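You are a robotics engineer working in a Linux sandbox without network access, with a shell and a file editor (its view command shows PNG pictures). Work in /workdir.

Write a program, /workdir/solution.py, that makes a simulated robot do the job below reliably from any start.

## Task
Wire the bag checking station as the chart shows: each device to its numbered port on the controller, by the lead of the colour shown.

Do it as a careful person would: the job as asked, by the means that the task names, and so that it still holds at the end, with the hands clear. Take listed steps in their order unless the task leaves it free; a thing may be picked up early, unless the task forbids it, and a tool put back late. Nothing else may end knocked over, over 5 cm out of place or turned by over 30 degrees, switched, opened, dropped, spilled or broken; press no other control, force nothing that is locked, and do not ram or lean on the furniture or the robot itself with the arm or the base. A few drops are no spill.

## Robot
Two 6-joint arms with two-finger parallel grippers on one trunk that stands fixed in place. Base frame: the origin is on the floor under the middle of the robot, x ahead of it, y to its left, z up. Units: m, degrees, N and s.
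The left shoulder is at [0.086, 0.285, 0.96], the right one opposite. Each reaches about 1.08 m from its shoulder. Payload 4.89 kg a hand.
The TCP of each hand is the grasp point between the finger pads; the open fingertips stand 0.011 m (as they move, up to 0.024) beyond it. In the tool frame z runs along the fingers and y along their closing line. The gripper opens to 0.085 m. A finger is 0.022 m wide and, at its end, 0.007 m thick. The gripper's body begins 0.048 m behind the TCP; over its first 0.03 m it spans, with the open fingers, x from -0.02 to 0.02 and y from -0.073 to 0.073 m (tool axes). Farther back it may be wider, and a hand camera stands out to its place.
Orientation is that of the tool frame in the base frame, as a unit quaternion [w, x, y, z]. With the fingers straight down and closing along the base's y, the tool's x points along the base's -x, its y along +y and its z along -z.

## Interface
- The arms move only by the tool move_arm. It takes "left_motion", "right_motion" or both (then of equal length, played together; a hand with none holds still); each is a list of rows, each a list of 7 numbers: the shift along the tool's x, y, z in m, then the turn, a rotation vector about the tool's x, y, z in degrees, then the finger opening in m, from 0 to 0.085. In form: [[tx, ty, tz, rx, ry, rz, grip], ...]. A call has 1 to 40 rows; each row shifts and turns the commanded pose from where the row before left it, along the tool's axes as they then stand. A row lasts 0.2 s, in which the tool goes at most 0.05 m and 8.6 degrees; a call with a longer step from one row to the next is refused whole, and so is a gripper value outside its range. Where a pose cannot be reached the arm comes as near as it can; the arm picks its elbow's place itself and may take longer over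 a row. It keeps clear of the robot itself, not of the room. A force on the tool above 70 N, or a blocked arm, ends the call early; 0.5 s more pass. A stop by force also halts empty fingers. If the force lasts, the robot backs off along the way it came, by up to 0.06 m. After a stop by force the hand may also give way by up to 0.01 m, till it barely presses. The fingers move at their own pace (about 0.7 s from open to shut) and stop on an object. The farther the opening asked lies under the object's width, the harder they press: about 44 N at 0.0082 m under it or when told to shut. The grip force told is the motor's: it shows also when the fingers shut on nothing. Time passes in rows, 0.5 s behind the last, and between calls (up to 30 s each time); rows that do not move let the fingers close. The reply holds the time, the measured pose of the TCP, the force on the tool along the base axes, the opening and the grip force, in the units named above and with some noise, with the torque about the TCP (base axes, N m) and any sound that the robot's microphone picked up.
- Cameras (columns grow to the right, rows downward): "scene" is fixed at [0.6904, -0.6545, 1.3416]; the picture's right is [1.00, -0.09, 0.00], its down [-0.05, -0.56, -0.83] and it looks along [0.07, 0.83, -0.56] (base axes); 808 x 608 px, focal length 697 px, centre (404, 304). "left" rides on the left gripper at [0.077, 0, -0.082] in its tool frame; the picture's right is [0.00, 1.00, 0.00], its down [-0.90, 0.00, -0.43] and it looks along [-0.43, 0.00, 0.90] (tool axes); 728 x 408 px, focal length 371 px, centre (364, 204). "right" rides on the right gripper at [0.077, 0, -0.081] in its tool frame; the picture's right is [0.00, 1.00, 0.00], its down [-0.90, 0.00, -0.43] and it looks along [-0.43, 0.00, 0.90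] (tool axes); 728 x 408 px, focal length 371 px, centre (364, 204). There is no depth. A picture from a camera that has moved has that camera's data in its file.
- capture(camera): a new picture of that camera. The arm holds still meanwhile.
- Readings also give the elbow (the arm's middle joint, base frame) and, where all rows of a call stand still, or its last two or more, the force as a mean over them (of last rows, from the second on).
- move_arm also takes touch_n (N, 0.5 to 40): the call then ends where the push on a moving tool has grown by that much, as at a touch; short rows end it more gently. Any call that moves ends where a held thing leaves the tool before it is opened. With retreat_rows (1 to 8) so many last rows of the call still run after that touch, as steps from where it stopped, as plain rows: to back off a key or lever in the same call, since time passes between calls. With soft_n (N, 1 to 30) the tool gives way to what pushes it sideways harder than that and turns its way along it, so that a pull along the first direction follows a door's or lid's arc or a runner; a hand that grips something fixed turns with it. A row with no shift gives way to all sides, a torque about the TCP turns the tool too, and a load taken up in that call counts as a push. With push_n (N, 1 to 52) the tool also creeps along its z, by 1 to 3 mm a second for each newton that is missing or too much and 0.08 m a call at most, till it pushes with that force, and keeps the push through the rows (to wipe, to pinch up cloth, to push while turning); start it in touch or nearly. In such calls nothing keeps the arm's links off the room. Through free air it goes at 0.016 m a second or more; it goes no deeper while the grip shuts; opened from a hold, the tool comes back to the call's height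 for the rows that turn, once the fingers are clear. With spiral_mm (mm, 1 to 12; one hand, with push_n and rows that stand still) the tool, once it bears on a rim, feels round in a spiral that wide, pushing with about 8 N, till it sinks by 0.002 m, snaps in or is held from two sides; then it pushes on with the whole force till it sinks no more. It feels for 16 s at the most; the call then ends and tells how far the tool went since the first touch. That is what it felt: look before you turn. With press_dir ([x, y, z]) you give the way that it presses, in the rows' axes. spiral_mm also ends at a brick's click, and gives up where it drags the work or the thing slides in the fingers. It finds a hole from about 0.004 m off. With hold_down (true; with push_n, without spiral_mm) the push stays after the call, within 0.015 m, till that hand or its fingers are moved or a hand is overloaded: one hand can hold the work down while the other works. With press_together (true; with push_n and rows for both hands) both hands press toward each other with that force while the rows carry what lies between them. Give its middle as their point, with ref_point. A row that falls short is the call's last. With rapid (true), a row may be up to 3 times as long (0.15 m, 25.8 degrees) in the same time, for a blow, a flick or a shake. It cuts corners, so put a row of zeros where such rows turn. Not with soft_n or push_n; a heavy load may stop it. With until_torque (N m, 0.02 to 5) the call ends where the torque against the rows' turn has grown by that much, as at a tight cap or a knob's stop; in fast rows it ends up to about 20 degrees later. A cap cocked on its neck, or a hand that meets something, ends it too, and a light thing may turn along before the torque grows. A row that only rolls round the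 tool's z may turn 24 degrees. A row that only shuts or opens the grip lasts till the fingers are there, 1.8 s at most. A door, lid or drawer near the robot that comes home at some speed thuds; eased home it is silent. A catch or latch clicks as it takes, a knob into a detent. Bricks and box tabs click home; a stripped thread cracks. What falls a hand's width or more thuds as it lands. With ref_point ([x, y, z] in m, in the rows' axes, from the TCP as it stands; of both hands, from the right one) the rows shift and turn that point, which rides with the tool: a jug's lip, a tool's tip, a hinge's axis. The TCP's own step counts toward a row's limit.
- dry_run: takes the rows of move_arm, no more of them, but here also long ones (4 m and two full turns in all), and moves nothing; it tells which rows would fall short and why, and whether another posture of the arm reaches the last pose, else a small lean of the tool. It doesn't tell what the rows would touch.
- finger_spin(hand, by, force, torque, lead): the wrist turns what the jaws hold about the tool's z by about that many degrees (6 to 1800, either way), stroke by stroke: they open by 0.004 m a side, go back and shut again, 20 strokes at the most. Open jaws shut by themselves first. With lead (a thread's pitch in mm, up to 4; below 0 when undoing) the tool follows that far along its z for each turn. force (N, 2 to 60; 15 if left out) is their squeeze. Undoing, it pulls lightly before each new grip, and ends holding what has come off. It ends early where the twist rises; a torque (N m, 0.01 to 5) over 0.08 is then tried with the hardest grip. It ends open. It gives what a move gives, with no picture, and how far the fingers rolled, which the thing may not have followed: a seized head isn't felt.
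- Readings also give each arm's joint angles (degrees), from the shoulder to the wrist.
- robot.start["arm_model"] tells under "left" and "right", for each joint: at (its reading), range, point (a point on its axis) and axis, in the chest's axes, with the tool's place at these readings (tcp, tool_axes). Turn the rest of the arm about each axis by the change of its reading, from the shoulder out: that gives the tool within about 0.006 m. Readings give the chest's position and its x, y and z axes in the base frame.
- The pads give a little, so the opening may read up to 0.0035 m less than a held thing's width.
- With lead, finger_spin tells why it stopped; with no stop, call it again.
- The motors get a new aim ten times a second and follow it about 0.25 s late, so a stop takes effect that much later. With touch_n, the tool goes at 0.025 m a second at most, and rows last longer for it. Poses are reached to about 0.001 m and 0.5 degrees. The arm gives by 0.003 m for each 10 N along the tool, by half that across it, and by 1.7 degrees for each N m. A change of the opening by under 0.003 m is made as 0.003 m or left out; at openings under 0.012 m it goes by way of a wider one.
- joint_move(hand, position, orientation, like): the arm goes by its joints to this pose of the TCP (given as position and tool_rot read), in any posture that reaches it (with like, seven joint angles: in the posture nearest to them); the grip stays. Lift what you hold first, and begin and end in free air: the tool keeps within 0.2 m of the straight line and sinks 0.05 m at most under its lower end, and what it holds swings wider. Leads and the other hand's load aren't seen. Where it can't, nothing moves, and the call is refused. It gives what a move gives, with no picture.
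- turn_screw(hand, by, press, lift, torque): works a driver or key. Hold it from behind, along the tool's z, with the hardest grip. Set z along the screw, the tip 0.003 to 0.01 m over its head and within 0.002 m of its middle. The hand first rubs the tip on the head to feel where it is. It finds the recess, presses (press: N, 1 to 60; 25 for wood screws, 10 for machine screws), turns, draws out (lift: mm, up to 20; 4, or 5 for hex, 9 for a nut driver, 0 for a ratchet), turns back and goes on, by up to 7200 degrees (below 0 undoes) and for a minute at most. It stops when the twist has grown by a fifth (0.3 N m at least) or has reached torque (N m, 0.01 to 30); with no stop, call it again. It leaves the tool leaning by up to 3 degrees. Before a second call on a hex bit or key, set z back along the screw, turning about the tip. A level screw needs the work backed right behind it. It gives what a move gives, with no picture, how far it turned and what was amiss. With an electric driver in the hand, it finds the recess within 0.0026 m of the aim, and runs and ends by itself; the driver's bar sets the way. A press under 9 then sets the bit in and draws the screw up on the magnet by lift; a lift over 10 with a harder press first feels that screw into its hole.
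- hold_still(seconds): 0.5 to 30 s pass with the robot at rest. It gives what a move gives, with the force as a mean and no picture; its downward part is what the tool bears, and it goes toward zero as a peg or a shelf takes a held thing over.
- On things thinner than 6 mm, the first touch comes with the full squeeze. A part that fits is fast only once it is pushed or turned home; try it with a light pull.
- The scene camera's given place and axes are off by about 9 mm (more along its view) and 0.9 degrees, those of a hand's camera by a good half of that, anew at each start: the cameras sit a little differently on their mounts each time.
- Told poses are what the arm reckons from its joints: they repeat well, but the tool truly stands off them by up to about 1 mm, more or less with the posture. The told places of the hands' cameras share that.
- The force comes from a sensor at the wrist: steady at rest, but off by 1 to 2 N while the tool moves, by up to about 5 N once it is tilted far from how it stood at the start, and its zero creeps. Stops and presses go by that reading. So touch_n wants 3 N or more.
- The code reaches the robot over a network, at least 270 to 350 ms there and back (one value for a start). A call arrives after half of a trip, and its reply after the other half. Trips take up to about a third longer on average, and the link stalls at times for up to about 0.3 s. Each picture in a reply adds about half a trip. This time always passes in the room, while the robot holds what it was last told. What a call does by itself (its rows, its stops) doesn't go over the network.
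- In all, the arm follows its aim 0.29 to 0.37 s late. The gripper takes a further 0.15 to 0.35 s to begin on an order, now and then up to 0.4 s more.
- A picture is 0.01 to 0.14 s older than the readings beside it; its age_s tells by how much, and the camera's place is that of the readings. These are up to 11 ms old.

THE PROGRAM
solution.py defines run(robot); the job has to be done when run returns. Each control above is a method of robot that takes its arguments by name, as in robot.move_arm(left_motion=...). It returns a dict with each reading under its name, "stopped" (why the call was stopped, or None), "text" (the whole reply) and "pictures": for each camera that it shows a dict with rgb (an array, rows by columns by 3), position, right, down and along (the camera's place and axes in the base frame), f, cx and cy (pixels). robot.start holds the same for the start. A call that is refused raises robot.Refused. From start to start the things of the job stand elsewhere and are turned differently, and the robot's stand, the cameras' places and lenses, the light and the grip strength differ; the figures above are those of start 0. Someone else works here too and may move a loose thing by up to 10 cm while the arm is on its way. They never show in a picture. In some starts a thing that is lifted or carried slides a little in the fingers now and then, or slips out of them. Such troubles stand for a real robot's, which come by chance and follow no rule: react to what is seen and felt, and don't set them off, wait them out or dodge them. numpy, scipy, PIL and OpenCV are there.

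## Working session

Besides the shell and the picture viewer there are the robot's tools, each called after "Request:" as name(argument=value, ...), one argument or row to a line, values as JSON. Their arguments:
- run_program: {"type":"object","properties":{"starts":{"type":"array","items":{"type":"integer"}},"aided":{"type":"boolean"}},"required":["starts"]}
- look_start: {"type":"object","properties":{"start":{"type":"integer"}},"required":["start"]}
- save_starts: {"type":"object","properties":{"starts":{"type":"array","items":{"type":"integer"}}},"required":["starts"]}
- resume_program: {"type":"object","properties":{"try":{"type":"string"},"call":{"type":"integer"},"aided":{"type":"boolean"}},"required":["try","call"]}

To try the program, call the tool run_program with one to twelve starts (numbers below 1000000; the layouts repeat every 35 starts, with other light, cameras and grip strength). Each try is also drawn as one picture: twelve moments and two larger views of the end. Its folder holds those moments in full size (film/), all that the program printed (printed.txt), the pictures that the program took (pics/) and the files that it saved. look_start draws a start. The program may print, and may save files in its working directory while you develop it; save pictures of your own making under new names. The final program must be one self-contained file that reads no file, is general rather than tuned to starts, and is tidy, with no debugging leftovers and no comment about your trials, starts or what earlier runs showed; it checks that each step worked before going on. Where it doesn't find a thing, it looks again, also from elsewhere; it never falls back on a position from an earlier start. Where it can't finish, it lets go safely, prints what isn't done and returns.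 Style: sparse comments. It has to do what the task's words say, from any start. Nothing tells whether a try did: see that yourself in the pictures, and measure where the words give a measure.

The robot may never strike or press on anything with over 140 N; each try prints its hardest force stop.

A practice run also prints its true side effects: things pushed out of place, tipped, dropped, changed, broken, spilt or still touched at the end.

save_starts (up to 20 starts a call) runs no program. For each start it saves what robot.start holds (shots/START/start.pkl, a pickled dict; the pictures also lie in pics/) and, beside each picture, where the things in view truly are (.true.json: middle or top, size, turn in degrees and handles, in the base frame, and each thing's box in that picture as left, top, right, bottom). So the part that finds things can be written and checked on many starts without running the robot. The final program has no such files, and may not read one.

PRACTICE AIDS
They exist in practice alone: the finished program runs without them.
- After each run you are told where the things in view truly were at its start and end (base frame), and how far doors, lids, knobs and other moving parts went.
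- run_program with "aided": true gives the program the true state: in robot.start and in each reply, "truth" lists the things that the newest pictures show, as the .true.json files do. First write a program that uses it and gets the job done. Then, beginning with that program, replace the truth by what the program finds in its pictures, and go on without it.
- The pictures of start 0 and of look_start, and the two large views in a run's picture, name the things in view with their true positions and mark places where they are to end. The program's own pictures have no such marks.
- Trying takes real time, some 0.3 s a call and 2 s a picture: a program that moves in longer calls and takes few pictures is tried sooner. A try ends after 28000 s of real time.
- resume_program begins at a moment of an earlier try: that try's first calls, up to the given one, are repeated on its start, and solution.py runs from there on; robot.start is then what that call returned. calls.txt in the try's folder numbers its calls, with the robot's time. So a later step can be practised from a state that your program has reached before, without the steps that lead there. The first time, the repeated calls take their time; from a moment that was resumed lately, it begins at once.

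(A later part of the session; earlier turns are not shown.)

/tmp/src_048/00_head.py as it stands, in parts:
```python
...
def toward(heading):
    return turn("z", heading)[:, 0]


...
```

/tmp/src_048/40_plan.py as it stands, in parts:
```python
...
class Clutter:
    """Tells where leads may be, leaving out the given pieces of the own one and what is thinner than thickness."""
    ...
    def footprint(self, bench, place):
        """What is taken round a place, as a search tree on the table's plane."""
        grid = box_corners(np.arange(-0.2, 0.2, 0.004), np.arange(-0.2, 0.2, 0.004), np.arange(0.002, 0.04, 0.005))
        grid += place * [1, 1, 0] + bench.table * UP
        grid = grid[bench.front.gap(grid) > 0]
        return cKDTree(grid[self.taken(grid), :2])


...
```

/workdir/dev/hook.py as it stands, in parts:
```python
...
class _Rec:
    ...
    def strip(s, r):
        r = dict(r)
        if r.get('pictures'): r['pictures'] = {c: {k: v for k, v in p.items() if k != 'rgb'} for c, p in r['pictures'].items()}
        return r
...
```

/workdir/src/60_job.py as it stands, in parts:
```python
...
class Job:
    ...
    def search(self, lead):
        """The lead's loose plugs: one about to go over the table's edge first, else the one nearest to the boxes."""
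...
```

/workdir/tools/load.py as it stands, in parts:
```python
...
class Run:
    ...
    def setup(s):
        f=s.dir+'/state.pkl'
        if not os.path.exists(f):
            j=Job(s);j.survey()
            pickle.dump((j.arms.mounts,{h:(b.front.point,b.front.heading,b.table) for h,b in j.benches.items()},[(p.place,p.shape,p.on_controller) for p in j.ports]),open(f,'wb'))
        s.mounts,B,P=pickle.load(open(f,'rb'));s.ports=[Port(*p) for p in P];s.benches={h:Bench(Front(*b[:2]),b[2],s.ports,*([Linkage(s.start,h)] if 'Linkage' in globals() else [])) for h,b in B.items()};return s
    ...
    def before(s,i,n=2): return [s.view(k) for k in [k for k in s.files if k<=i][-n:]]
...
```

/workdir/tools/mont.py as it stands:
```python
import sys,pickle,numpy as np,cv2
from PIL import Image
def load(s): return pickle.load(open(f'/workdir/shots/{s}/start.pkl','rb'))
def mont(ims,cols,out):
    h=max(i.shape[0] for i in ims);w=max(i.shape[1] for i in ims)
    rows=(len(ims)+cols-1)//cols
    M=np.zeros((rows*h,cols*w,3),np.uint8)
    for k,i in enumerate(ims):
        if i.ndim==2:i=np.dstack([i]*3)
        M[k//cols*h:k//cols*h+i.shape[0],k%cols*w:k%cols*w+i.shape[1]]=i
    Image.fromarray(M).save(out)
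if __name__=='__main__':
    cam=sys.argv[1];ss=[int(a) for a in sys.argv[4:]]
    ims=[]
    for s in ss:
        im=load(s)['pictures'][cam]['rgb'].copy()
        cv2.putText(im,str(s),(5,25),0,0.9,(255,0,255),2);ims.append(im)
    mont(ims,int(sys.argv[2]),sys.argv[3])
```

View /workdir/runs/051_start318/film.png

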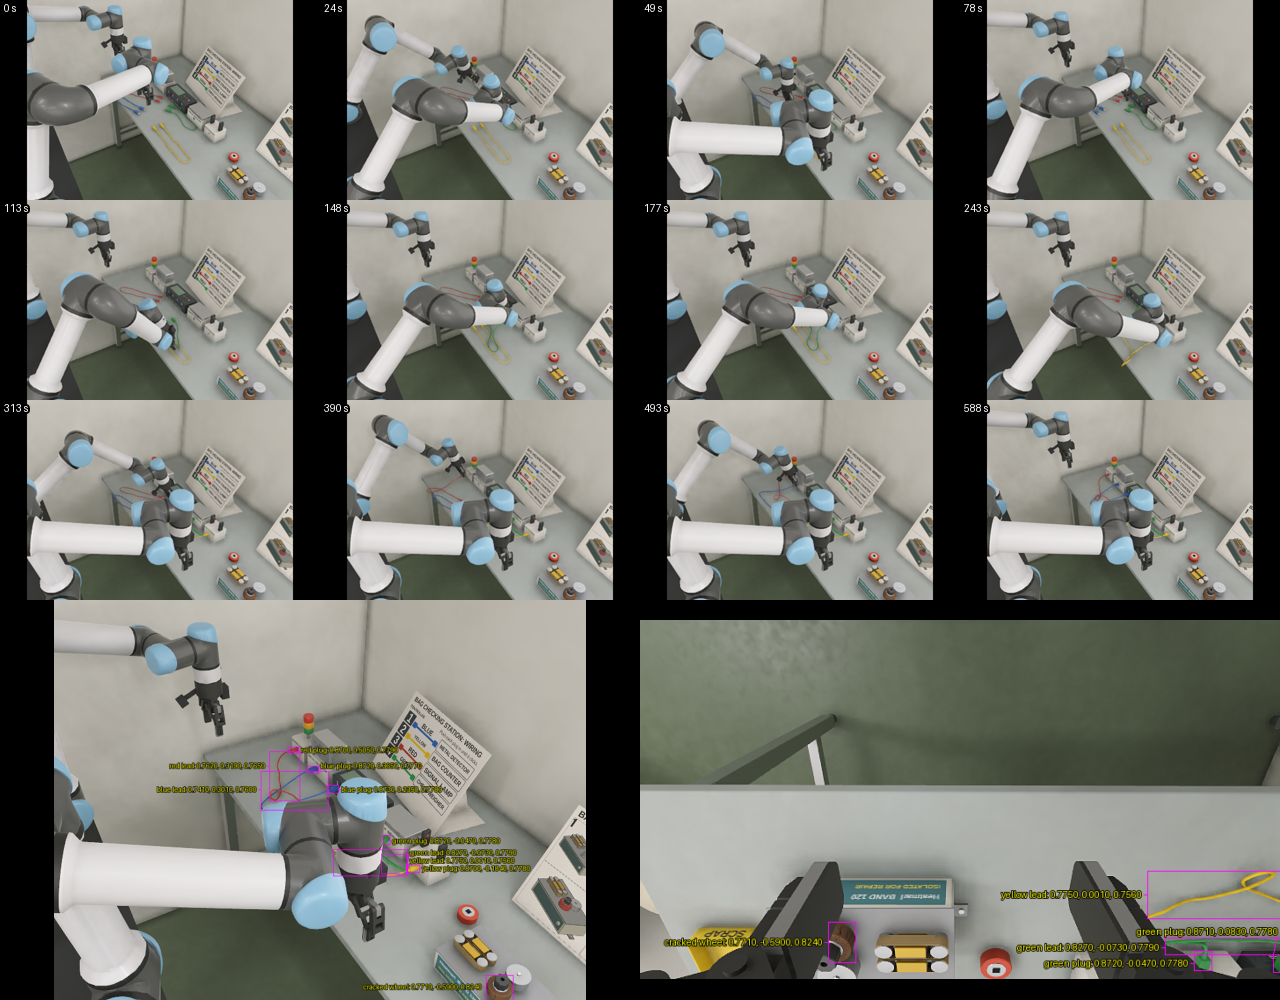

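```bash
cd /workdir && cat tools/br.sh; tools/br.sh 051_start318 | cut -c1-200 | head -80; cat runs/051_start318/printed.txt
```

```text
#!/bin/bash
# br.sh RUN pattern : brief trace
grep -v "feel\|come_down  \|sight_port\|play 36\|plug_in_port\|cord_off\|stands_out\|grip" runs/$1/trace.txt | cut -c1-140 | sed -n "${2:-1,\$}p"
 33   touch_table  -> None 0.7395543735346197
 43   touch_table  -> None 0.7397634262860326
 43 LEADS [(1, 'blue', 'P(0.2342,0.7764) P(0.3645,0.7765)'), (2, 'yellow', 'P(0.1841,0.7765) P(-0.1857,0.7782)'), (3, 'red', 'P(0.1339,0.776
 43   find_plugs  -> b(0.6332,0.2053,0.7465 h-71 p2 r-5 f0.93) b(0.6789,0.2209,0.7465 h-72 p-2 r2 f0.91) 
 43   find_plugs  -> y(0.6634,0.0276,0.7467 h89 p-0 r-0 f0.96) y(0.7115,0.0268,0.7468 h89 p-4 r0 f0.95) 
 43   find_plugs  -> r(0.8423,0.2662,0.7464 h-53 p-3 r0 f0.94) r(0.8031,0.2386,0.7465 h-54 p-2 r-0 f0.94) 
 43   find_plugs  -> g(0.8563,0.1457,0.7467 h122 p2 r4 f0.95) g(0.8144,0.1214,0.7468 h121 p2 r-5 f0.90) 
 43   best  -> D(s0.240 G(0.861,-0.094 h-15 t30 w0.016 c0) swing-30 draw0.12 -> g(0.7950,0.0425,0.7467 h59 p0 r0 f0.00)) 
 43   best  -> D(s0.190 G(0.845,-0.088 h-51 t30 w0.016 c0) swing-30 draw0.05 -> g(0.7950,0.0753,0.7468 h67 p0 r0 f0.00)) 
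 43   order  -> green yellow red blue 
 43 STEP green
 49   find_plugs  -> g(0.8144,0.1215,0.7467 h122 p3 r-6 f0.96) g(0.8562,0.1460,0.7467 h123 p3 r3 f0.94) 
 49   plan_grasp  -> None 
 49   plan_grasp  -> None 
 49   best  -> D(s0.240 G(0.861,-0.093 h-15 t30 w0.016 c0) swing-30 draw0.12 -> g(0.7951,0.0427,0.7467 h59 p0 r0 f0.00)) 
 57 STEP green
 63   find_plugs  -> g(0.7975,0.0318,0.7467 h85 p2 r-5 f0.94) g(0.7509,0.0292,0.7467 h87 p2 r-3 f0.93) 
 63   plan_grasp  -> G(0.797,0.030 h85 t20 w0.032 c0) 
 63   plan_grasp  -> G(0.751,0.027 h87 t20 w0.032 c1) 
 63 CONNECT green right g(0.7975,0.0318,0.7467 h85 p2 r-5 f0.94) P(-0.0456,0.7781)
 65   look_again  -> g(0.7971,0.0338,0.7464 h83 p-2 r0 f0.99) 
 65   plan_grasp  -> G(0.797,0.032 h83 t20 w0.032 c0) 
 71   fit_held  -> g(0.8415,-0.0465,0.7776 h-0 p-0 r0 f0.95) 
 78 STEP green
 84   find_plugs  -> g(0.7512,0.0289,0.7467 h87 p2 r-4 f0.94) 
 84   plan_grasp  -> G(0.751,0.027 h87 t20 w0.032 c0) 
 84 CONNECT green right g(0.7512,0.0289,0.7467 h87 p2 r-4 f0.94) P(0.0838,0.7763)
 86   look_again  -> g(0.7510,0.0309,0.7465 h87 p-2 r0 f0.99) 
 86   plan_grasp  -> G(0.751,0.029 h87 t20 w0.032 c0) 
 92   fit_held  -> g(0.8421,0.0837,0.7758 h0 p0 r0 f0.97) 
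 98 STEP yellow
104   find_plugs  -> y(0.7116,0.0270,0.7467 h89 p-2 r0 f0.95) y(0.6639,0.0277,0.7468 h89 p1 r-0 f0.81) 
104   plan_grasp  -> G(0.712,0.025 h89 t20 w0.030 c0) 
104   plan_grasp  -> None 
104 CONNECT yellow right y(0.7116,0.0270,0.7467 h89 p-2 r0 f0.95) P(-0.1857,0.7782)
106   look_again  -> y(0.7113,0.0290,0.7467 h90 p-2 r0 f0.99) 
106   plan_grasp  -> G(0.711,0.027 h90 t20 w0.030 c8) 
112   fit_held  -> y(0.8447,-0.1864,0.7770 h-0 p-0 r-0 f0.95) 
118 STEP yellow
124   find_plugs  -> y(0.6639,0.0006,0.7468 h98 p-1 r0 f0.95) 
124   plan_grasp  -> G(0.664,-0.001 h98 t20 w0.030 c0) 
124 CONNECT yellow left y(0.6639,0.0006,0.7468 h98 p-1 r0 f0.95) P(0.1841,0.7765)
127   look_again  -> y(0.6625,-0.0004,0.7463 h98 p-2 r-0 f0.99) 
127   plan_grasp  -> G(0.663,-0.002 h98 t20 w0.030 c0) 
133   fit_held  -> y(0.8476,0.1846,0.7748 h0 p-0 r-0 f0.90) 
139   play spiral [0.8596 0.1849 0.7989] [-1.4, -2.0, -1.3] snap d): it sank and bears again, or is held from two sides; the comm
141 STEP red
147   find_plugs  -> r(0.8032,0.2384,0.7464 h-54 p-3 r-0 f0.93) r(0.8425,0.2660,0.7464 h-53 p-3 r0 f0.92) 
147   plan_grasp  -> None 
147   best  -> L(G(0.846,0.261 h-53 t30 w0.023 c54) swing-43 draw0 -> r(0.7525,0.2060,0.7464 h-96 p0 r0 f0.00)) 
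149   look_again  -> r(0.8426,0.2665,0.7462 h-55 p-1 r-0 f1.00) 
155 STEP red
161   find_plugs  -> r(0.8044,0.2361,0.7464 h-49 p-4 r0 f0.91) r(0.7531,0.2055,0.7465 h-93 p-2 r0 f0.91) 
161   plan_grasp  -> G(0.803,0.238 h-49 t20 w0.030 c0) 
161   plan_grasp  -> G(0.753,0.208 h-93 t20 w0.030 c0) 
161 CONNECT red left r(0.8044,0.2361,0.7464 h-49 p-4 r0 f0.91) P(0.5046,0.7765)
163   look_again  -> r(0.8047,0.2364,0.7462 h-51 p-1 r-0 f1.00) 
163   plan_grasp  -> G(0.803,0.238 h-51 t20 w0.030 c0) 
169   fit_held  -> r(0.8447,0.5043,0.7748 h0 p-0 r-0 f0.87) 
176 STEP red
182   find_plugs  -> r(0.7156,0.2917,0.7464 h-81 p1 r-0 f0.92) 
182   plan_grasp  -> G(0.715,0.294 h-81 t20 w0.030 c0) 
182 CONNECT red left r(0.7156,0.2917,0.7464 h-81 p1 r-0 f0.92) P(0.1339,0.7764)
184   look_again  -> r(0.7157,0.2922,0.7462 h-80 p-1 r-0 f1.00) 
184   plan_grasp  -> G(0.715,0.294 h-80 t20 w0.030 c0) 
190   fit_held  -> r(0.8452,0.1331,0.7742 h-0 p-0 r-0 f0.92) 
197 STEP blue
203   find_plugs  -> b(0.6334,0.2054,0.7465 h-72 p-3 r-5 f0.92) b(0.6791,0.2203,0.7465 h-71 p6 r-0 f0.90) 
203   plan_grasp  -> G(0.678,0.222 h-71 t20 w0.032 c0) 
203   plan_grasp  -> G(0.633,0.207 h-72 t20 w0.032 c0) 
203 CONNECT blue left b(0.6791,0.2203,0.7465 h-71 p6 r-0 f0.90) P(0.3645,0.7765)
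205   look_again  -> b(0.6789,0.2209,0.7462 h-71 p-3 r-0 f0.99) 
205   plan_grasp  -> G(0.678,0.223 h-71 t20 w0.032 c0) 
211   fit_held  -> b(0.8417,0.3634,0.7750 h-0 p0 r0 f0.91) 
217 STEP blue
223   find_plugs  -> b(0.6347,0.2042,0.7465 h-86 p-2 r-4 f0.94) 
223   plan_grasp  -> G(0.635,0.206 h-86 t20 w0.032 c0) 
223 CONNECT blue left b(0.6347,0.2042,0.7465 h-86 p-2 r-4 f0.94) P(0.2342,0.7764)
225   look_again  -> b(0.6350,0.2048,0.7463 h-85 p-3 r-0 f0.99) 
225   plan_grasp  -> G(0.635,0.207 h-85 t20 w0.032 c0) 
```

```bash
cd /workdir && cat tools/show.py; ls runs/051_start318/pics | tr '\n' ' '; tail -32 runs/051_start318/trace.txt | cut -c1-150; cat tools/t_askew.py tools/t_cross.py
```

```text
exec(open('/workdir/tools/load.py').read())
ims=[]
for a in sys.argv[1:]:
    run,ks=a.split(':');R=Run(run).setup()
    for k in ks.split(','):
        v=R.before(int(k),1)[0];ims.append(label(v.rgb,f'{run[-2:]}:{v.n}'))
mont(ims,2,'/workdir/view/a.png')
000_left.json 000_left.png 000_right.json 000_right.png 000_scene.json 000_scene.png 002_left.json 002_left.png 003_right.json 003_right.png 006_left.json 006_left.png 007_right.json 007_right.png 009_left.json 009_left.png 011_right.json 011_right.png 013_left.json 013_left.png 014_right.json 014_right.png 017_left.json 017_left.png 018_right.json 018_right.png 020_left.json 020_left.png 021_right.json 021_right.png 024_left.json 024_left.png 025_right.json 025_right.png 029_left.json 029_left.png 032_left.json 032_left.png 034_left.json 034_left.png 037_left.json 037_left.png 045_right.json 045_right.png 047_right.json 047_right.png 050_right.json 050_right.png 057_right.json 057_right.png 059_right.json 059_right.png 062_right.json 062_right.png 064_right.json 064_right.png 076_right.json 076_right.png 078_right.json 078_right.png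 080_right.json 080_right.png 083_right.json 083_right.png 091_right.json 091_right.png 101_right.json 101_right.png 104_right.json 104_right.png 106_right.json 106_right.png 108_right.json 108_right.png 116_right.json 116_right.png 125_right.json 125_right.png 127_right.json 127_right.png 129_right.json 129_right.png 132_right.json 132_right.png 139_right.json 139_right.png 148_right.json 148_right.png 150_right.json 150_right.png 152_right.json 152_right.png 156_left.json 156_left.png 163_left.json 163_left.png 174_left.json 174_left.png 176_left.json 176_left.png 178_left.json 178_left.png 181_left.json 181_left.png 190_left.json 190_left.png 192_left.json 192_left.png 194_left.json 194_left.png 196_left.json 196_left.png 204_left.json 204_left.png 213_left.json 213_left.png 215_left.json 215_left.png 218_left.json 218_left.png 220_left.json 220_left.png 227_left.json 227_left.png 236_left.json 236_left.png 238_left.json 238_left.png 240_left.json 240_left.png 243_left.json 243_left.png 249_left.json 249_left.png 258_left.json 258_left.png 260_left.json 260_left.png 262_left.json 262_left.png 264_left.json 264_left.png 271_left.json 271_left.png 281_left.json 281_left.png 284_left.json 284_left.png 286_left.json 286_left.png 288_left.json 288_left.png 291_left.json 291_left.png 295_right.json 295_right.png 299_right.json 299_right.png 301_right.json 301_right.png 223   find_plugs  -> b(0.6347,0.2042,0.7465 h-86 p-2 r-4 f0.94) 
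223   plan_grasp  -> G(0.635,0.206 h-86 t20 w0.032 c0) 
223 CONNECT blue left b(0.6347,0.2042,0.7465 h-86 p-2 r-4 f0.94) P(0.2342,0.7764)
225   look_again  -> b(0.6350,0.2048,0.7463 h-85 p-3 r-0 f0.99) 
225   plan_grasp  -> G(0.635,0.207 h-85 t20 w0.032 c0) 
227   feel  -> True [0.634  0.2147 0.7656] F[0.0, 0.6, 1.1]
227   come_down  -> True 
229   grip left 0.0000 -> None (0.016, 38.6)
231   fit_held  -> b(0.8429,0.2330,0.7746 h-0 p-0 r0 f0.94) 
231   sight_port  -> [0.8845, 0.2345, 0.7765] 
233   feel  -> False [0.8495 0.2352 0.7978] F[-1.2, -0.3, -2.1]
234   play 36 [0.8523 0.2349 0.798 ] [-6.0, 0.5, -2.2] None 
235   play 36 [0.8591 0.2349 0.7978] [-8.4, -0.9, -1.2] None 
236   play 36 [0.861  0.2349 0.7977] [-11.5, 0.8, -2.0] snap 
237   grip left 0.0280 -> None (0.0276, 0.0)
240   plug_in_port  -> r(0.8708,0.5037,0.7765 h1 p-1 r0 f0.99) 
240   stands_out left r(0.8702,0.5043,0.7765 h0 p0 r0 f0.00) -> -0.0007 
243   plug_in_port  -> b(0.8700,0.3642,0.7764 h-0 p-1 r-0 f0.98) 
243   stands_out left b(0.8703,0.3642,0.7765 h0 p0 r0 f0.00) -> 0.0004 
245   plug_in_port  -> b(0.8708,0.2342,0.7765 h0 p-1 r0 f0.99) 
245   stands_out left b(0.8705,0.2345,0.7765 h0 p0 r0 f0.00) -> -0.0003 
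247   plug_in_port  -> y(0.8704,0.1842,0.7767 h0 p-0 r-0 f1.00) 
247   stands_out left y(0.8705,0.1845,0.7767 h0 p0 r0 f0.00) -> 0.0002 
250   plug_in_port  -> r(0.8708,0.1343,0.7764 h-0 p-0 r0 f0.99) 
250   stands_out left r(0.8706,0.1344,0.7764 h0 p0 r0 f0.00) -> -0.0002 
254   plug_in_port  -> g(0.8708,0.0814,0.7784 h7 p-1 r-1 f0.97) 
254   stands_out right g(0.8714,0.0844,0.7784 h-0 p0 r0 f0.00) -> 0.0006 
257   plug_in_port  -> g(0.8711,-0.0475,0.7780 h5 p-1 r-2 f0.96) 
257   stands_out right g(0.8713,-0.0457,0.7781 h-0 p0 r0 f0.00) -> 0.0002 
259   plug_in_port  -> y(0.8710,-0.1842,0.7779 h-3 p-1 r-0 f0.97) 
259   stands_out right y(0.8713,-0.1853,0.7779 h-0 p0 r0 f0.00) -> 0.0003 
262 END t 588.2 cpu 20.7
import glob,re,sys
for f in sorted(glob.glob('runs/0[2-9]*/trace.txt')):
    if not any(k in f for k in sys.argv[1:]): continue
    L=open(f).read().split('\n')
    P=[re.search(r'-> (\w)\(([-\d.]+),([-\d.]+),[-\d.]+ h(-?\d+).* f([\d.]+)',l) for l in L if 'plug_in_port' in l]
    P=[m for m in P if m and float(m[5])>.6][-8:]
    o=[re.sub(r'.*-> ','',l) for l in L if ' order ' in l]
    bad=[f'{m[1]}{float(m[3]):.2f}:{m[4]}' for m in P if abs(int(m[4]))>=3]
    s=f.split('/')[1]
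    if bad: print(s,int(s.split('start')[1])%35,o,bad)
import glob,re,sys
import numpy as np
P=re.compile(r'(\w)\(([-\d.]+),([-\d.]+),([-\d.]+) h(-?\d+)')
def tw(h): return np.array([np.cos(np.radians(h)),np.sin(np.radians(h))])
def side(a,b): return np.sign((b[:2]-a[:2])@(tw(a[2]+90)+tw(b[2]+90)))
for f in sorted(glob.glob('runs/0[2-9]*/trace.txt')):
    if not any(k in f for k in sys.argv[1:]): continue
    L=open(f).read().split('\n');ps=[];out=[]
    for l in L:
        if 'find_plugs' in l: ps=[(m[0],np.array([float(m[1]),float(m[2]),float(m[4])])) for m in P.findall(l)]
        m=re.search(r'best  -> ([LD])\(.*?G\(([-\d.]+),([-\d.]+).* -> (.*)',l)
        if m and len(ps)==2 and int(l.split()[0])>46:
            g=np.array([float(m[2]),float(m[3])]);q=P.search(m[4]);land=np.array([float(q[2]),float(q[3]),float(q[5])])
            i=int(np.argmin([np.linalg.norm(p[1][:2]-g) for p in ps])) if m[1]=='L' else 0
            a,b=ps[i][1],ps[1-i][1]
            out.append(f"{m[1]}{ps[0][0]}{'X' if side(a,b)!=side(land,b) else '-'}")
        m=re.search(r'grip \w+ 0.0000 -> None \((0.0139|0.014|0.0141|0.02\d*),',l)
        if m and ps and ps[0][0] in 'gb': out.append('ROLL'+ps[0][0]+m[1])
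    s=f.split('/')[1]
    if out: print(s,int(s.split('start')[1])%35,' '.join(out))
```

```bash
cd /workdir && python tools/show.py 051_start318:104,106,112,124,254,257 && python tools/t_askew.py 03 04 05 | tail -40
```

```text
030_start142 2 ['red blue yellow green '] ['y-0.18:-3']
030_start155 15 ['green yellow red blue '] ['y-0.23:-4', 'y-0.23:-4']
030_start159 19 ['green red blue yellow '] ['g0.08:3']
030_start169 29 ['blue red green yellow '] ['y-0.23:-4']
035_start190 15 ['green yellow red blue '] ['r0.08:-3']
035_start207 32 ['red blue green yellow '] ['b0.36:3', 'g0.08:3']
037_start180 5 ['red blue green yellow '] ['g0.03:3']
037_start185 10 ['green red blue yellow '] ['g0.04:3']
037_start187 12 ['green red blue yellow '] ['g0.03:6', 'g-0.10:6', 'y-0.23:-3']
037_start188 13 ['red blue green yellow '] ['g0.03:3']
037_start191 16 ['red blue yellow green '] ['g0.03:5', 'g-0.09:-3']
037_start192 17 ['green yellow red blue '] ['g0.03:6', 'g-0.10:5', 'y-0.23:-3']
041_start209 34 ['red blue green yellow '] ['g0.03:3']
041_start212 2 ['red blue yellow green '] ['y-0.18:-4']
050_start246 1 ['green red blue yellow '] ['g0.04:3']
050_start247 2 ['red blue yellow green '] ['g0.08:3', 'y-0.18:-3']
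050_start248 3 ['green yellow red blue '] ['g-0.05:6']
050_start270 25 ['green red blue yellow '] ['r0.09:-3']
050_start274 29 ['blue red green yellow '] ['y-0.23:-3']
050_start277 32 ['red blue yellow green '] ['r0.50:3']
051_start318 3 ['green yellow red blue '] ['g0.08:7', 'g-0.05:5', 'y-0.18:-3']
```

View /workdir/view/a.png

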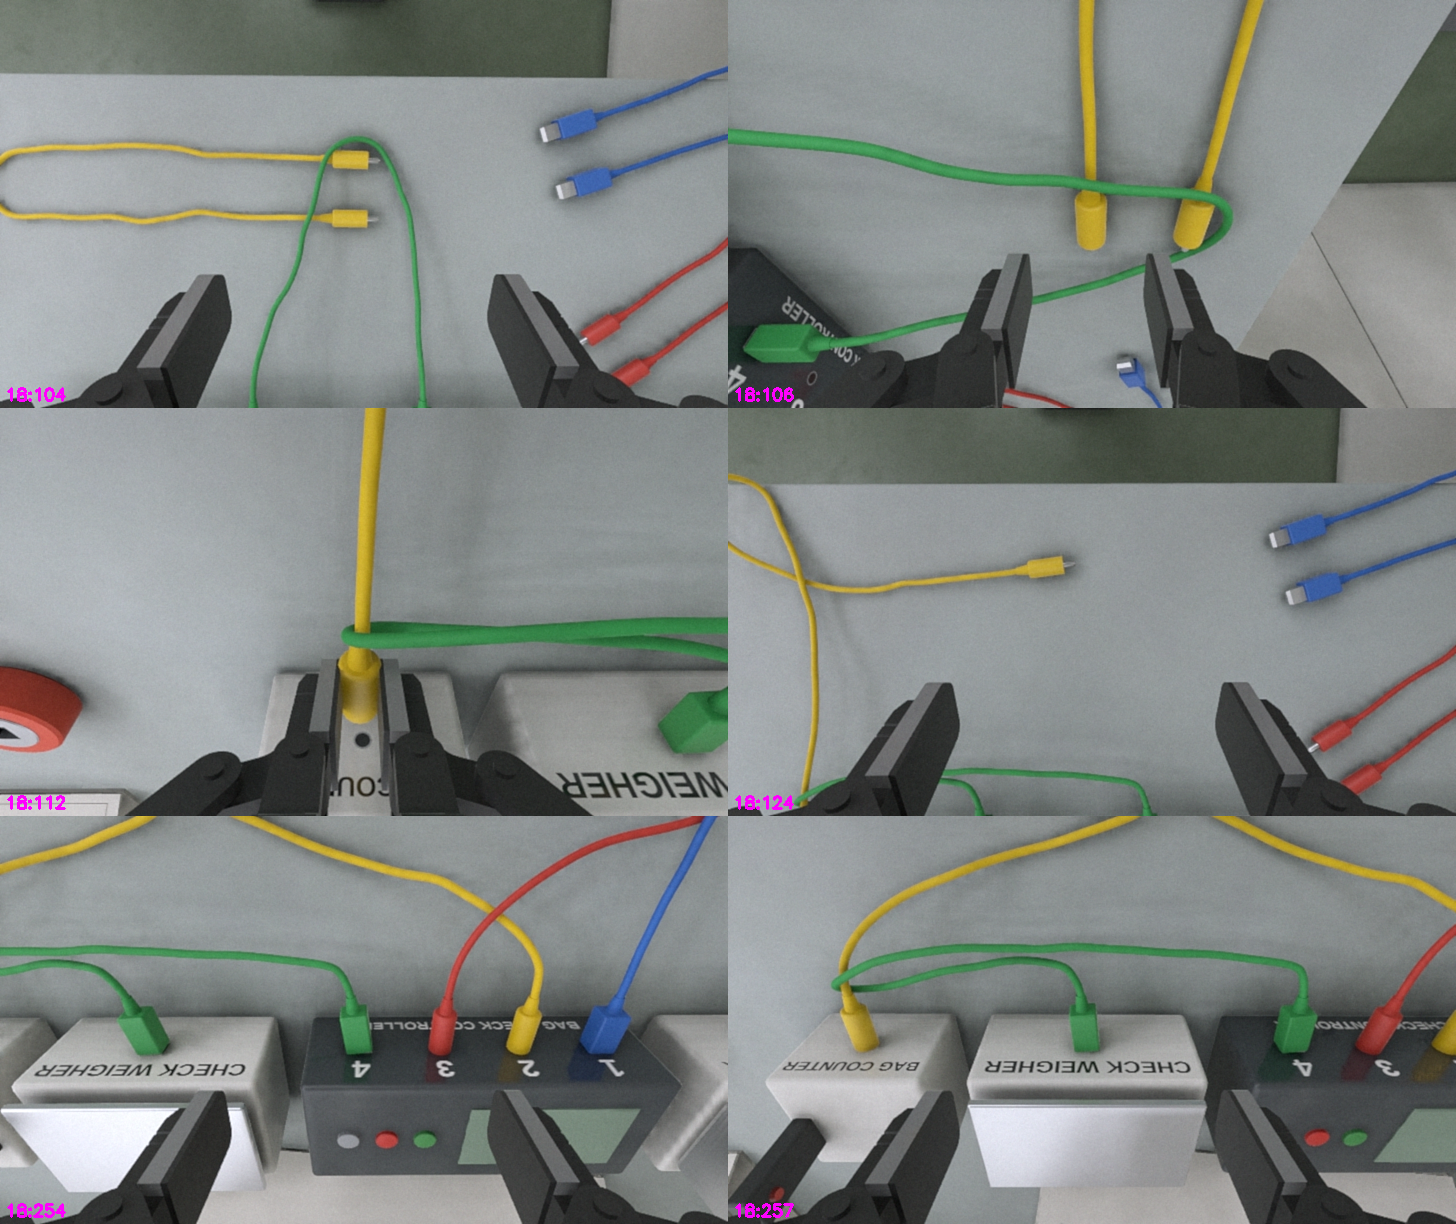

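```bash
cd /workdir && for r in $(ls runs | cut -d_ -f1 | sort -u | tail -28); do n=$(ls -d runs/${r}_* | wc -l); f=$(grep -l "Not done" runs/${r}_*/printed.txt 2>/dev/null | sed 's/.*_start//; s/\/.*//' | tr '\n' ' '); echo "$r n=$n fails: $f"; done; cat tools/load.py; cat src/35_table.py | sed -n 1,170p
```

```text
024 n=1 fails: 
025 n=1 fails: 
026 n=12 fails: 101 102 74 99 
027 n=1 fails: 
028 n=12 fails: 105 107 109 120 124 127 130 132 134 136 137 138 
029 n=2 fails: 
030 n=12 fails: 155 172 
031 n=1 fails: 
032 n=1 fails: 
033 n=1 fails: 
034 n=1 fails: 
035 n=2 fails: 
036 n=2 fails: 
037 n=12 fails: 
038 n=12 fails: 201 209 212 
039 n=1 fails: 224 
040 n=1 fails: 224 
041 n=3 fails: 
042 n=1 fails: 201 
043 n=1 fails: 201 
044 n=1 fails: 201 
045 n=1 fails: 201 
046 n=1 fails: 201 
047 n=1 fails: 201 
048 n=1 fails: 85 
049 n=2 fails: 
050 n=12 fails: 
051 n=2 fails: 
import glob,pickle,sys,time
sys.path.insert(0,'/workdir/tools')
from mont import mont
import os
for f in sorted(glob.glob('/workdir/src/*.py')): exec(compile(open(f).read(),f,'exec'))
def survey(run):
    L=pickle.load(open(f'/workdir/runs/{run}/log.pkl','rb'));mounts={h:np.zeros(6) for h in HANDS};V={}
    for e in L:
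        v=View(e['reply']['pictures'][e['cam']],e['cam'],mounts,e['pose'],.085);v.truth=e['reply'].get('truth');V[e['cam'],e['tag']]=v
    return V,mounts
np.set_printoptions(suppress=True,linewidth=160,precision=4)
def calibrated(s):
    V,M=survey(f'008_start{s}');m,fr=pickle.load(open('/workdir/view/cal.pkl','rb'))[s];M.update(m)
    return V,{h:Front(*fr[h]) for h in fr}

from PIL import Image
SH={'red':'round','yellow':'round','green':'square','blue':'square'}
class Run:
    def __init__(s,run):
        s.dir=f'/workdir/runs/{run}';s.log=pickle.load(open(s.dir+'/log.pkl','rb'));s.i=0;s.start=s.log[0][2];s.Refused=RuntimeError
        s.files={int(os.path.basename(f).split('_')[0]):f for f in glob.glob(s.dir+'/pics/*.png') if not os.path.basename(f).startswith('000')}
        caps=[i for i,e in enumerate(s.log) if e[0]=='capture'];s.files=dict(zip(caps,[s.files[k] for k in sorted(s.files)]))
    def reply(s,i):
        name,kw,r=s.log[i];r=dict(r)
        if name=='capture': r['pictures']={kw['camera']:dict(r['pictures'][kw['camera']],rgb=np.array(Image.open(s.files[i]).convert('RGB')))}
        return r
    def __getattr__(s,name):
        if name not in ('move_arm','capture','dry_run','hold_still','joint_move'): raise AttributeError(name)
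        def call(**kw):
            s.i+=1;assert s.log[s.i][0]==name,(s.i,name,s.log[s.i][0]);return s.reply(s.i)
        return call
    def setup(s):
        f=s.dir+'/state.pkl'
        if not os.path.exists(f):
            j=Job(s);j.survey()
            pickle.dump((j.arms.mounts,{h:(b.front.point,b.front.heading,b.table) for h,b in j.benches.items()},[(p.place,p.shape,p.on_controller) for p in j.ports]),open(f,'wb'))
        s.mounts,B,P=pickle.load(open(f,'rb'));s.ports=[Port(*p) for p in P];s.benches={h:Bench(Front(*b[:2]),b[2],s.ports,*([Linkage(s.start,h)] if 'Linkage' in globals() else [])) for h,b in B.items()};return s
    def view(s,i):
        h=s.log[i][1]['camera'];r=next(e[2] for e in s.log[i::-1] if h+'_position' in e[2] and e[0]!='dry_run')
        v=View(s.reply(i)['pictures'][h],h,s.mounts,(np.array(r[h+'_position']),Rotation.from_quat(np.roll(r[h+'_tool_rot'],-1)).as_matrix()),r[h+'_gripper_width']);v.truth=s.log[i][2].get('truth');v.n=i;return v
    def before(s,i,n=2): return [s.view(k) for k in [k for k in s.files if k<=i][-n:]]
def top(v,z=.742):
    return np.ascontiguousarray(v.flatten(v.rgb,np.array([.92,.65,z]),np.array([0,-.001,0]),np.array([-.001,0,0]),(1050,360)))
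def px(p): p=np.asarray(p);return np.stack([(.65-p[...,1])*1e3,(.92-p[...,0])*1e3],-1).round().astype(np.int32)
def dplug(im,p,c): cv2.polylines(im,[cv2.convexHull(px(p.points(p.model.body)))],True,c,1);cv2.line(im,tuple(px(p.place)),tuple(px(p.tip())),c,1)
def dgrasp(im,g,c):
    R=g.pose()[1]
    for s in (-1,1): cv2.polylines(im,[cv2.convexHull(px(g.point+box_corners((-.011,.011),(s*g.opening/2,s*(g.opening/2+.007)),(0,))@R.T))],True,c,1)
def crop(im,h): return im[:,:680] if h=='left' else im[:,370:]
def label(im,t): im=np.ascontiguousarray(im);cv2.putText(im,t,(5,im.shape[0]-8),0,.55,(255,0,255),2);return im

# ---------------------------------------------------------------- what lies on the table

def cover(view, parts, grow=0):
    """1 on the pixels of these convex pieces."""
    mask = np.zeros(view.grey.shape, np.uint8)
    for part in parts:
        corners = np.clip(view.pixels(part), -3e3, 3e3) * 16
        cv2.fillConvexPoly(mask, cv2.convexHull(corners.astype(np.int32)), 1, shift=4)
    return cv2.dilate(mask, disc(grow))


def disc(radius):
    return cv2.getStructuringElement(cv2.MORPH_ELLIPSE, (2 * round(radius) + 1,) * 2)


def magnification(view, place):
    return view.lens[0, 0] / np.linalg.norm(place - view.pose()[0])


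def evidence(view, colour):
    """1 on the colour, 0 off it, a half where another lead or the hand may hide it."""
    if ("evidence", colour) not in view.kept:
        others = cv2.dilate(np.max([colour_mask(view, c) for c in HUES if c != colour], 0), disc(1))
        level = np.where(colour_mask(view, colour), 1.0, 0.5 * others)
        view.kept["evidence", colour] = np.where(view.clear(), level - 0.5, 0.0).astype(np.float32)
    return view.kept["evidence", colour]


def lying_scores(views, colour, shape, places, headings):
    """How well a level plug explains the colour at each place and heading, from -1 to 1."""
    model = MODELS[shape]
    x, y = model.length / 2, model.width / 2
    groups = [(0.40, [(a * x, b * y, 0, 0) for a in (-0.8, -0.4, 0, 0.4, 0.8) for b in (-0.7, 0, 0.7)]),
              (0.20, [(-x - a, 0, 0, 0) for a in (0.004, 0.008, 0.012, 0.016)]),
              (-0.15, [(x, b * y, 1, 0) for b in (-0.6, 0, 0.6)] + [(x + 0.004, 0, 1, 0)]),
              (-0.15, [(a * x, b * y, 0, b) for a in (-0.7, 0, 0.7) for b in (-1, 1)]),
              (-0.10, [(-x - a, b * y, -1, 0) for a in (0.001, 0.006) for b in (-1, 1)])]
    marks = np.array([mark for _, group in groups for mark in group])
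    weights = np.concatenate([[weight / len(group)] * len(group) for weight, group in groups])
    axes = np.array([turn("z", heading)[:, :2] for heading in headings])
    offsets, outward = (np.einsum("hij,mj->hmi", axes, marks[:, k:k + 2]) for k in (0, 2))
    total = 0
    for view in views:
        sight = places - view.pose()[0]
        lean = np.einsum("hmi,pi->phm", outward, sight / np.abs(sight[:, 2:]))
        points = places[:, None, None] + offsets + outward * (0.002 + 0.4 * model.height * np.abs(lean))[..., None]
        total = total + 2 * sample(evidence(view, colour), view.pixels(points)) @ weights
    return total / len(views)


def plug_parts(plug):
    return [plug.points(part) for part in (plug.model.body, plug.model.boot, plug.model.metal)]


def likeliest_plugs(view, colour, shape, height, front):
    """Rough poses of what looks like plugs at this height."""
    cell, corner = 0.002, front.at(-0.8, height)
    flat = view.flatten(evidence(view, colour) + 0.5, corner, front.rightward * cell, -front.inward * cell, (800, 220))
    own = view.flatten(colour_mask(view, colour), corner, front.rightward * cell, -front.inward * cell, (800, 220))
    filled = cv2.filter2D(flat, -1, disc(3) / disc(3).sum(), borderType=cv2.BORDER_CONSTANT)
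    some = cv2.filter2D(own.astype(np.float32), -1, disc(3) / disc(3).sum(), borderType=cv2.BORDER_CONSTANT)
    rows, columns = np.nonzero((filled > 0.7) & (some > 0.35) & ~cv2.erode(own, disc(11)).astype(bool))
    if not len(rows):
        return []
    places = (corner + np.outer(columns, front.rightward * cell) - np.outer(rows, front.inward * cell))[:1500]
    headings = np.arange(-180, 180, 10.0)
    scores = lying_scores([view], colour, shape, places, headings)
    found = []
    while scores.max() > 0.45 and len(found) < 6:
        k, h = np.unravel_index(np.argmax(scores), scores.shape)
        found.append(Plug(colour, shape, np.r_[places[k], headings[h], 0, 0]))
        scores[np.linalg.norm(places - places[k], axis=1) < 0.011] = -1
    return found


def shows(view, plug):
    return sample(view.clear(), view.pixels(plug.points(plug.model.body))).mean() > 0.9


def apart(first, second):
    """The least distance between the axes of two plugs' bodies."""
    axis = np.outer(np.linspace(-0.011, 0.011, 7), [1, 0, 0])
    return cKDTree(first.points(axis)).query(second.points(axis))[0].min()


def find_plugs(views, colour, shape, table, front, seated=()):
    """The loose plugs of a lead, the surest first; a seated one only counts as hiding what lies under it."""
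    found = []
    hidden = {view: cover(view, [part for plug in seated for part in plug_parts(plug)], 2) for view in views}
    for view in views:
        evidence(view, colour)[hidden[view] > 0] = 0.0
    for view in views:
        for guess in likeliest_plugs(view, colour, shape, table + MODELS[shape].height / 2, front):
            if any(np.linalg.norm(guess.place - plug.place) < 0.004 and abs(wrap(guess.heading - plug.heading)) < 20
                   and plug.fit > 0.7 for plug in found):
                continue
            if sample(hidden[view], view.pixels(guess.place[None]))[0]:
                continue
            showing = [v for v in views if shows(v, guess)]
            slack = [0.01, 0.01, 0.004 if len(showing) > 1 else 0.001, 20, 6, 6 if shape == "square" else 0.1]
            plug = fit_plug(showing, guess, slack) if showing else guess
            if plug.fit > 0.3:
                if plug.place[2] < guess.place[2] + 0.003:
                    plug = fit_plug(showing, plug, [0.01, 0.01, 0.0002, *slack[3:]], (0.002, 0.001), guess.pose)
                likeness = lying_scores(showing, colour, shape, plug.place[None], [plug.heading])[0, 0]
                plug.fit = min(plug.fit, 1.0) * likeness
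                found.append(plug)
    plugs = []
    for plug in sorted(found, key=lambda plug: -plug.fit):
        if plug.fit > 0.2 and front.gap(plug.place) > 0.004 and all(apart(plug, other) > 0.009 for other in plugs):
            plugs.append(plug)
    return plugs[:2 - len(seated)]


def look_again(view, plug, front):
    """The plug as a close view has it."""
    guesses = [plug] + [guess for guess in likeliest_plugs(view, plug.colour, plug.shape, plug.place[2], front)
                        if np.linalg.norm(guess.place - plug.place) < 0.01 and abs(wrap(guess.heading - plug.heading)) < 45]
    slack = [0.01, 0.01, 0.0007, 20, 4, 6 if plug.shape == "square" else 0.1]
    found = max((fit_plug([view], guess, slack) for guess in guesses), key=lambda found: found.fit)
    if found.fit < 0.4 or np.linalg.norm(found.place - plug.place) > 0.008:
        raise Trouble("the plug is no longer where it was")
    return found


def fit_held(view, plug, held):
    """The plug between the fingers, which may have slid or swung in them; a swing too small to be seen well is none."""
    place, axes = view.tool
    heading = heading_of(axes[:, 1]) - 90
    pitch = np.degrees(np.arctan2(axes[:, 2] @ toward(heading), -axes[2, 2])) - TILT
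    best = None
    for slide, swing in ((0, 0), (0.006, 0), (-0.006, 0), (0, 20), (0, -20)):
        middle = place + axes @ held + slide * toward(heading)
        guess = Plug(plug.colour, plug.shape, np.r_[middle, heading, pitch + swing, 0])
        found = fit_plug([view], guess, [0.003, 0.002, 0.003, 1, 6, 1], reaches=(0.004, 0.002, 0.001, 0.001))
        if best is None or found.fit > best.fit + 0.03:
            best = found
        if best.fit > 0.9:
            break
    if best.fit < 0.5:
        raise Trouble("the plug does not sit well in the fingers")
    if -4 < best.pose[4] - pitch < 6:
        best.pose[4] = pitch
        best = fit_plug([view], best, [0.003, 0.002, 0.003, 1, 0.1, 1], reaches=(0.001, 0.001))
    return best


def plug_in_port(view, seat):
    """The plug where it shows in its port, home or part way out."""
    guesses = [Plug(seat.colour, seat.shape, np.r_[seat.points([-out, 0, 0]), seat.pose[3:]]) for out in (0.0, 0.006)]
    return max((fit_plug([view], guess, [0.004, 0.002, 0.0003, 5, 2, 2]) for guess in guesses), key=lambda found: found.fit)


def cord_offset(view, colour, pinch, table):
    """The shift across the fingers that brings the cord midway between them."""
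    across, steps = toward(pinch.heading + 90), np.arange(-0.008, 0.0081, 0.0005)
    middle = pinch.point * [1, 1, 0] + (table + 0.002) * UP - 0.006 * (pinch.tilt > 0) * toward(pinch.heading)
    points = middle + np.multiply.outer(steps, across) + np.multiply.outer([-0.004, 0, 0.004], toward(pinch.heading))[:, None]
    levels = ndimage.gaussian_filter1d(sample(colour_mask(view, colour), view.pixels(points)).mean(0), 3)
    best = np.argmax(levels * (1 - 30 * np.abs(steps)))
    if levels[best] < 0.5:
        raise Trouble("the cord is no longer where it was")
    return steps[best] * across
```

```bash
cd /workdir && cat > tools/t_snare.py <<'EOF'
exec(open('/workdir/tools/load.py').read())
import re
from multiprocessing import Pool
PP=re.compile(r'(\d+) CONNECT (\w+) (\w+) \w\(([-\d.]+),([-\d.]+),([-\d.]+) h(-?\d+).*P\(([-\d.]+),')
def work(run):
    out=[]
    try:
        R=Run(run).setup();L=open(R.dir+'/trace.txt').read().split('\n');cnt={}
        for i,l in enumerate(L):
            m=PP.search(l)
            if not m: continue
            n=int(m[1]);c=m[2];views=R.before(n,3);b=R.benches[views[0].hand]
            place=np.array([float(m[k]) for k in (4,5,6)])
            for w in cnt:
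                if w==c or len(cnt[w])<2: continue
                if min(cnt[w])<float(m[8])<max(cnt[w]): continue
                tree=Clutter(views,place,colours=[w]).footprint(b,place)
                if tree.n==0: continue
                hits=[tree.query((place+np.outer(np.arange(0,.2,.003),toward(b.front.heading+a)))[:,:2])[0].min()<.003 for a in (90,135,180,225,270)]
                if sum(hits)>=5: out.append((run,n,c,w,sum(hits)))
            nxt=next((k for k in range(i+1,len(L)) if ' STEP ' in L[k] or 'plug_in_port' in L[k]),len(L))
            if any('snap' in x for x in L[i:nxt]): cnt.setdefault(c,set()).add(float(m[8]))
        tr=[x.strip()[:60] for x in L if '!!' in x and ('carry' in x or 'insert' in x) or ' pop' in x]
    except Exception as e: return run,[repr(e)],[]
    return run,out,tr
runs=[r.split('/')[-1] for r in sorted(glob.glob('/workdir/runs/0*')) if r.split('/')[-1][:3] in ('030','035','036','037','038','041','049','050','051')]
with Pool(4) as p:
    for run,out,tr in p.imap(work,runs):
        if out or tr: print(run,int(run.split('start')[1])%35,[o[1:4] if isinstance(o,tuple) else o for o in out],tr,flush=True)
print(len(runs))
EOF
nproc; time python tools/t_snare.py
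```

```text
2
030_start165 25 [] ['202   !! carry a move was stopped: stopped in row 3 (left ha']
030_start173 33 [] ['271   !! carry a move was stopped: stopped in row 5 (left ha']
038_start195 20 [] ['214   !! carry a move was stopped: stopped in row 3 (left ha']
038_start201 26 ["IndexError('list index out of range')"] []
038_start209 34 ["IndexError('list index out of range')"] []
038_start212 2 ["IndexError('list index out of range')"] []
050_start248 3 [(104, 'yellow', 'green')] []
050_start269 24 [(141, 'yellow', 'green')] []
050_start272 27 [] ['153   !! insert the arm has no room for its way']
050_start274 29 [(169, 'red', 'blue')] ['398   play 9 [ 0.8006 -0.0522  0.779 ] [-1.6, -0.1, 0.1] pop']
051_start318 3 [(104, 'yellow', 'green')] []
59
real	0m23.536s
user	0m42.748s
sys	0m2.332s
```

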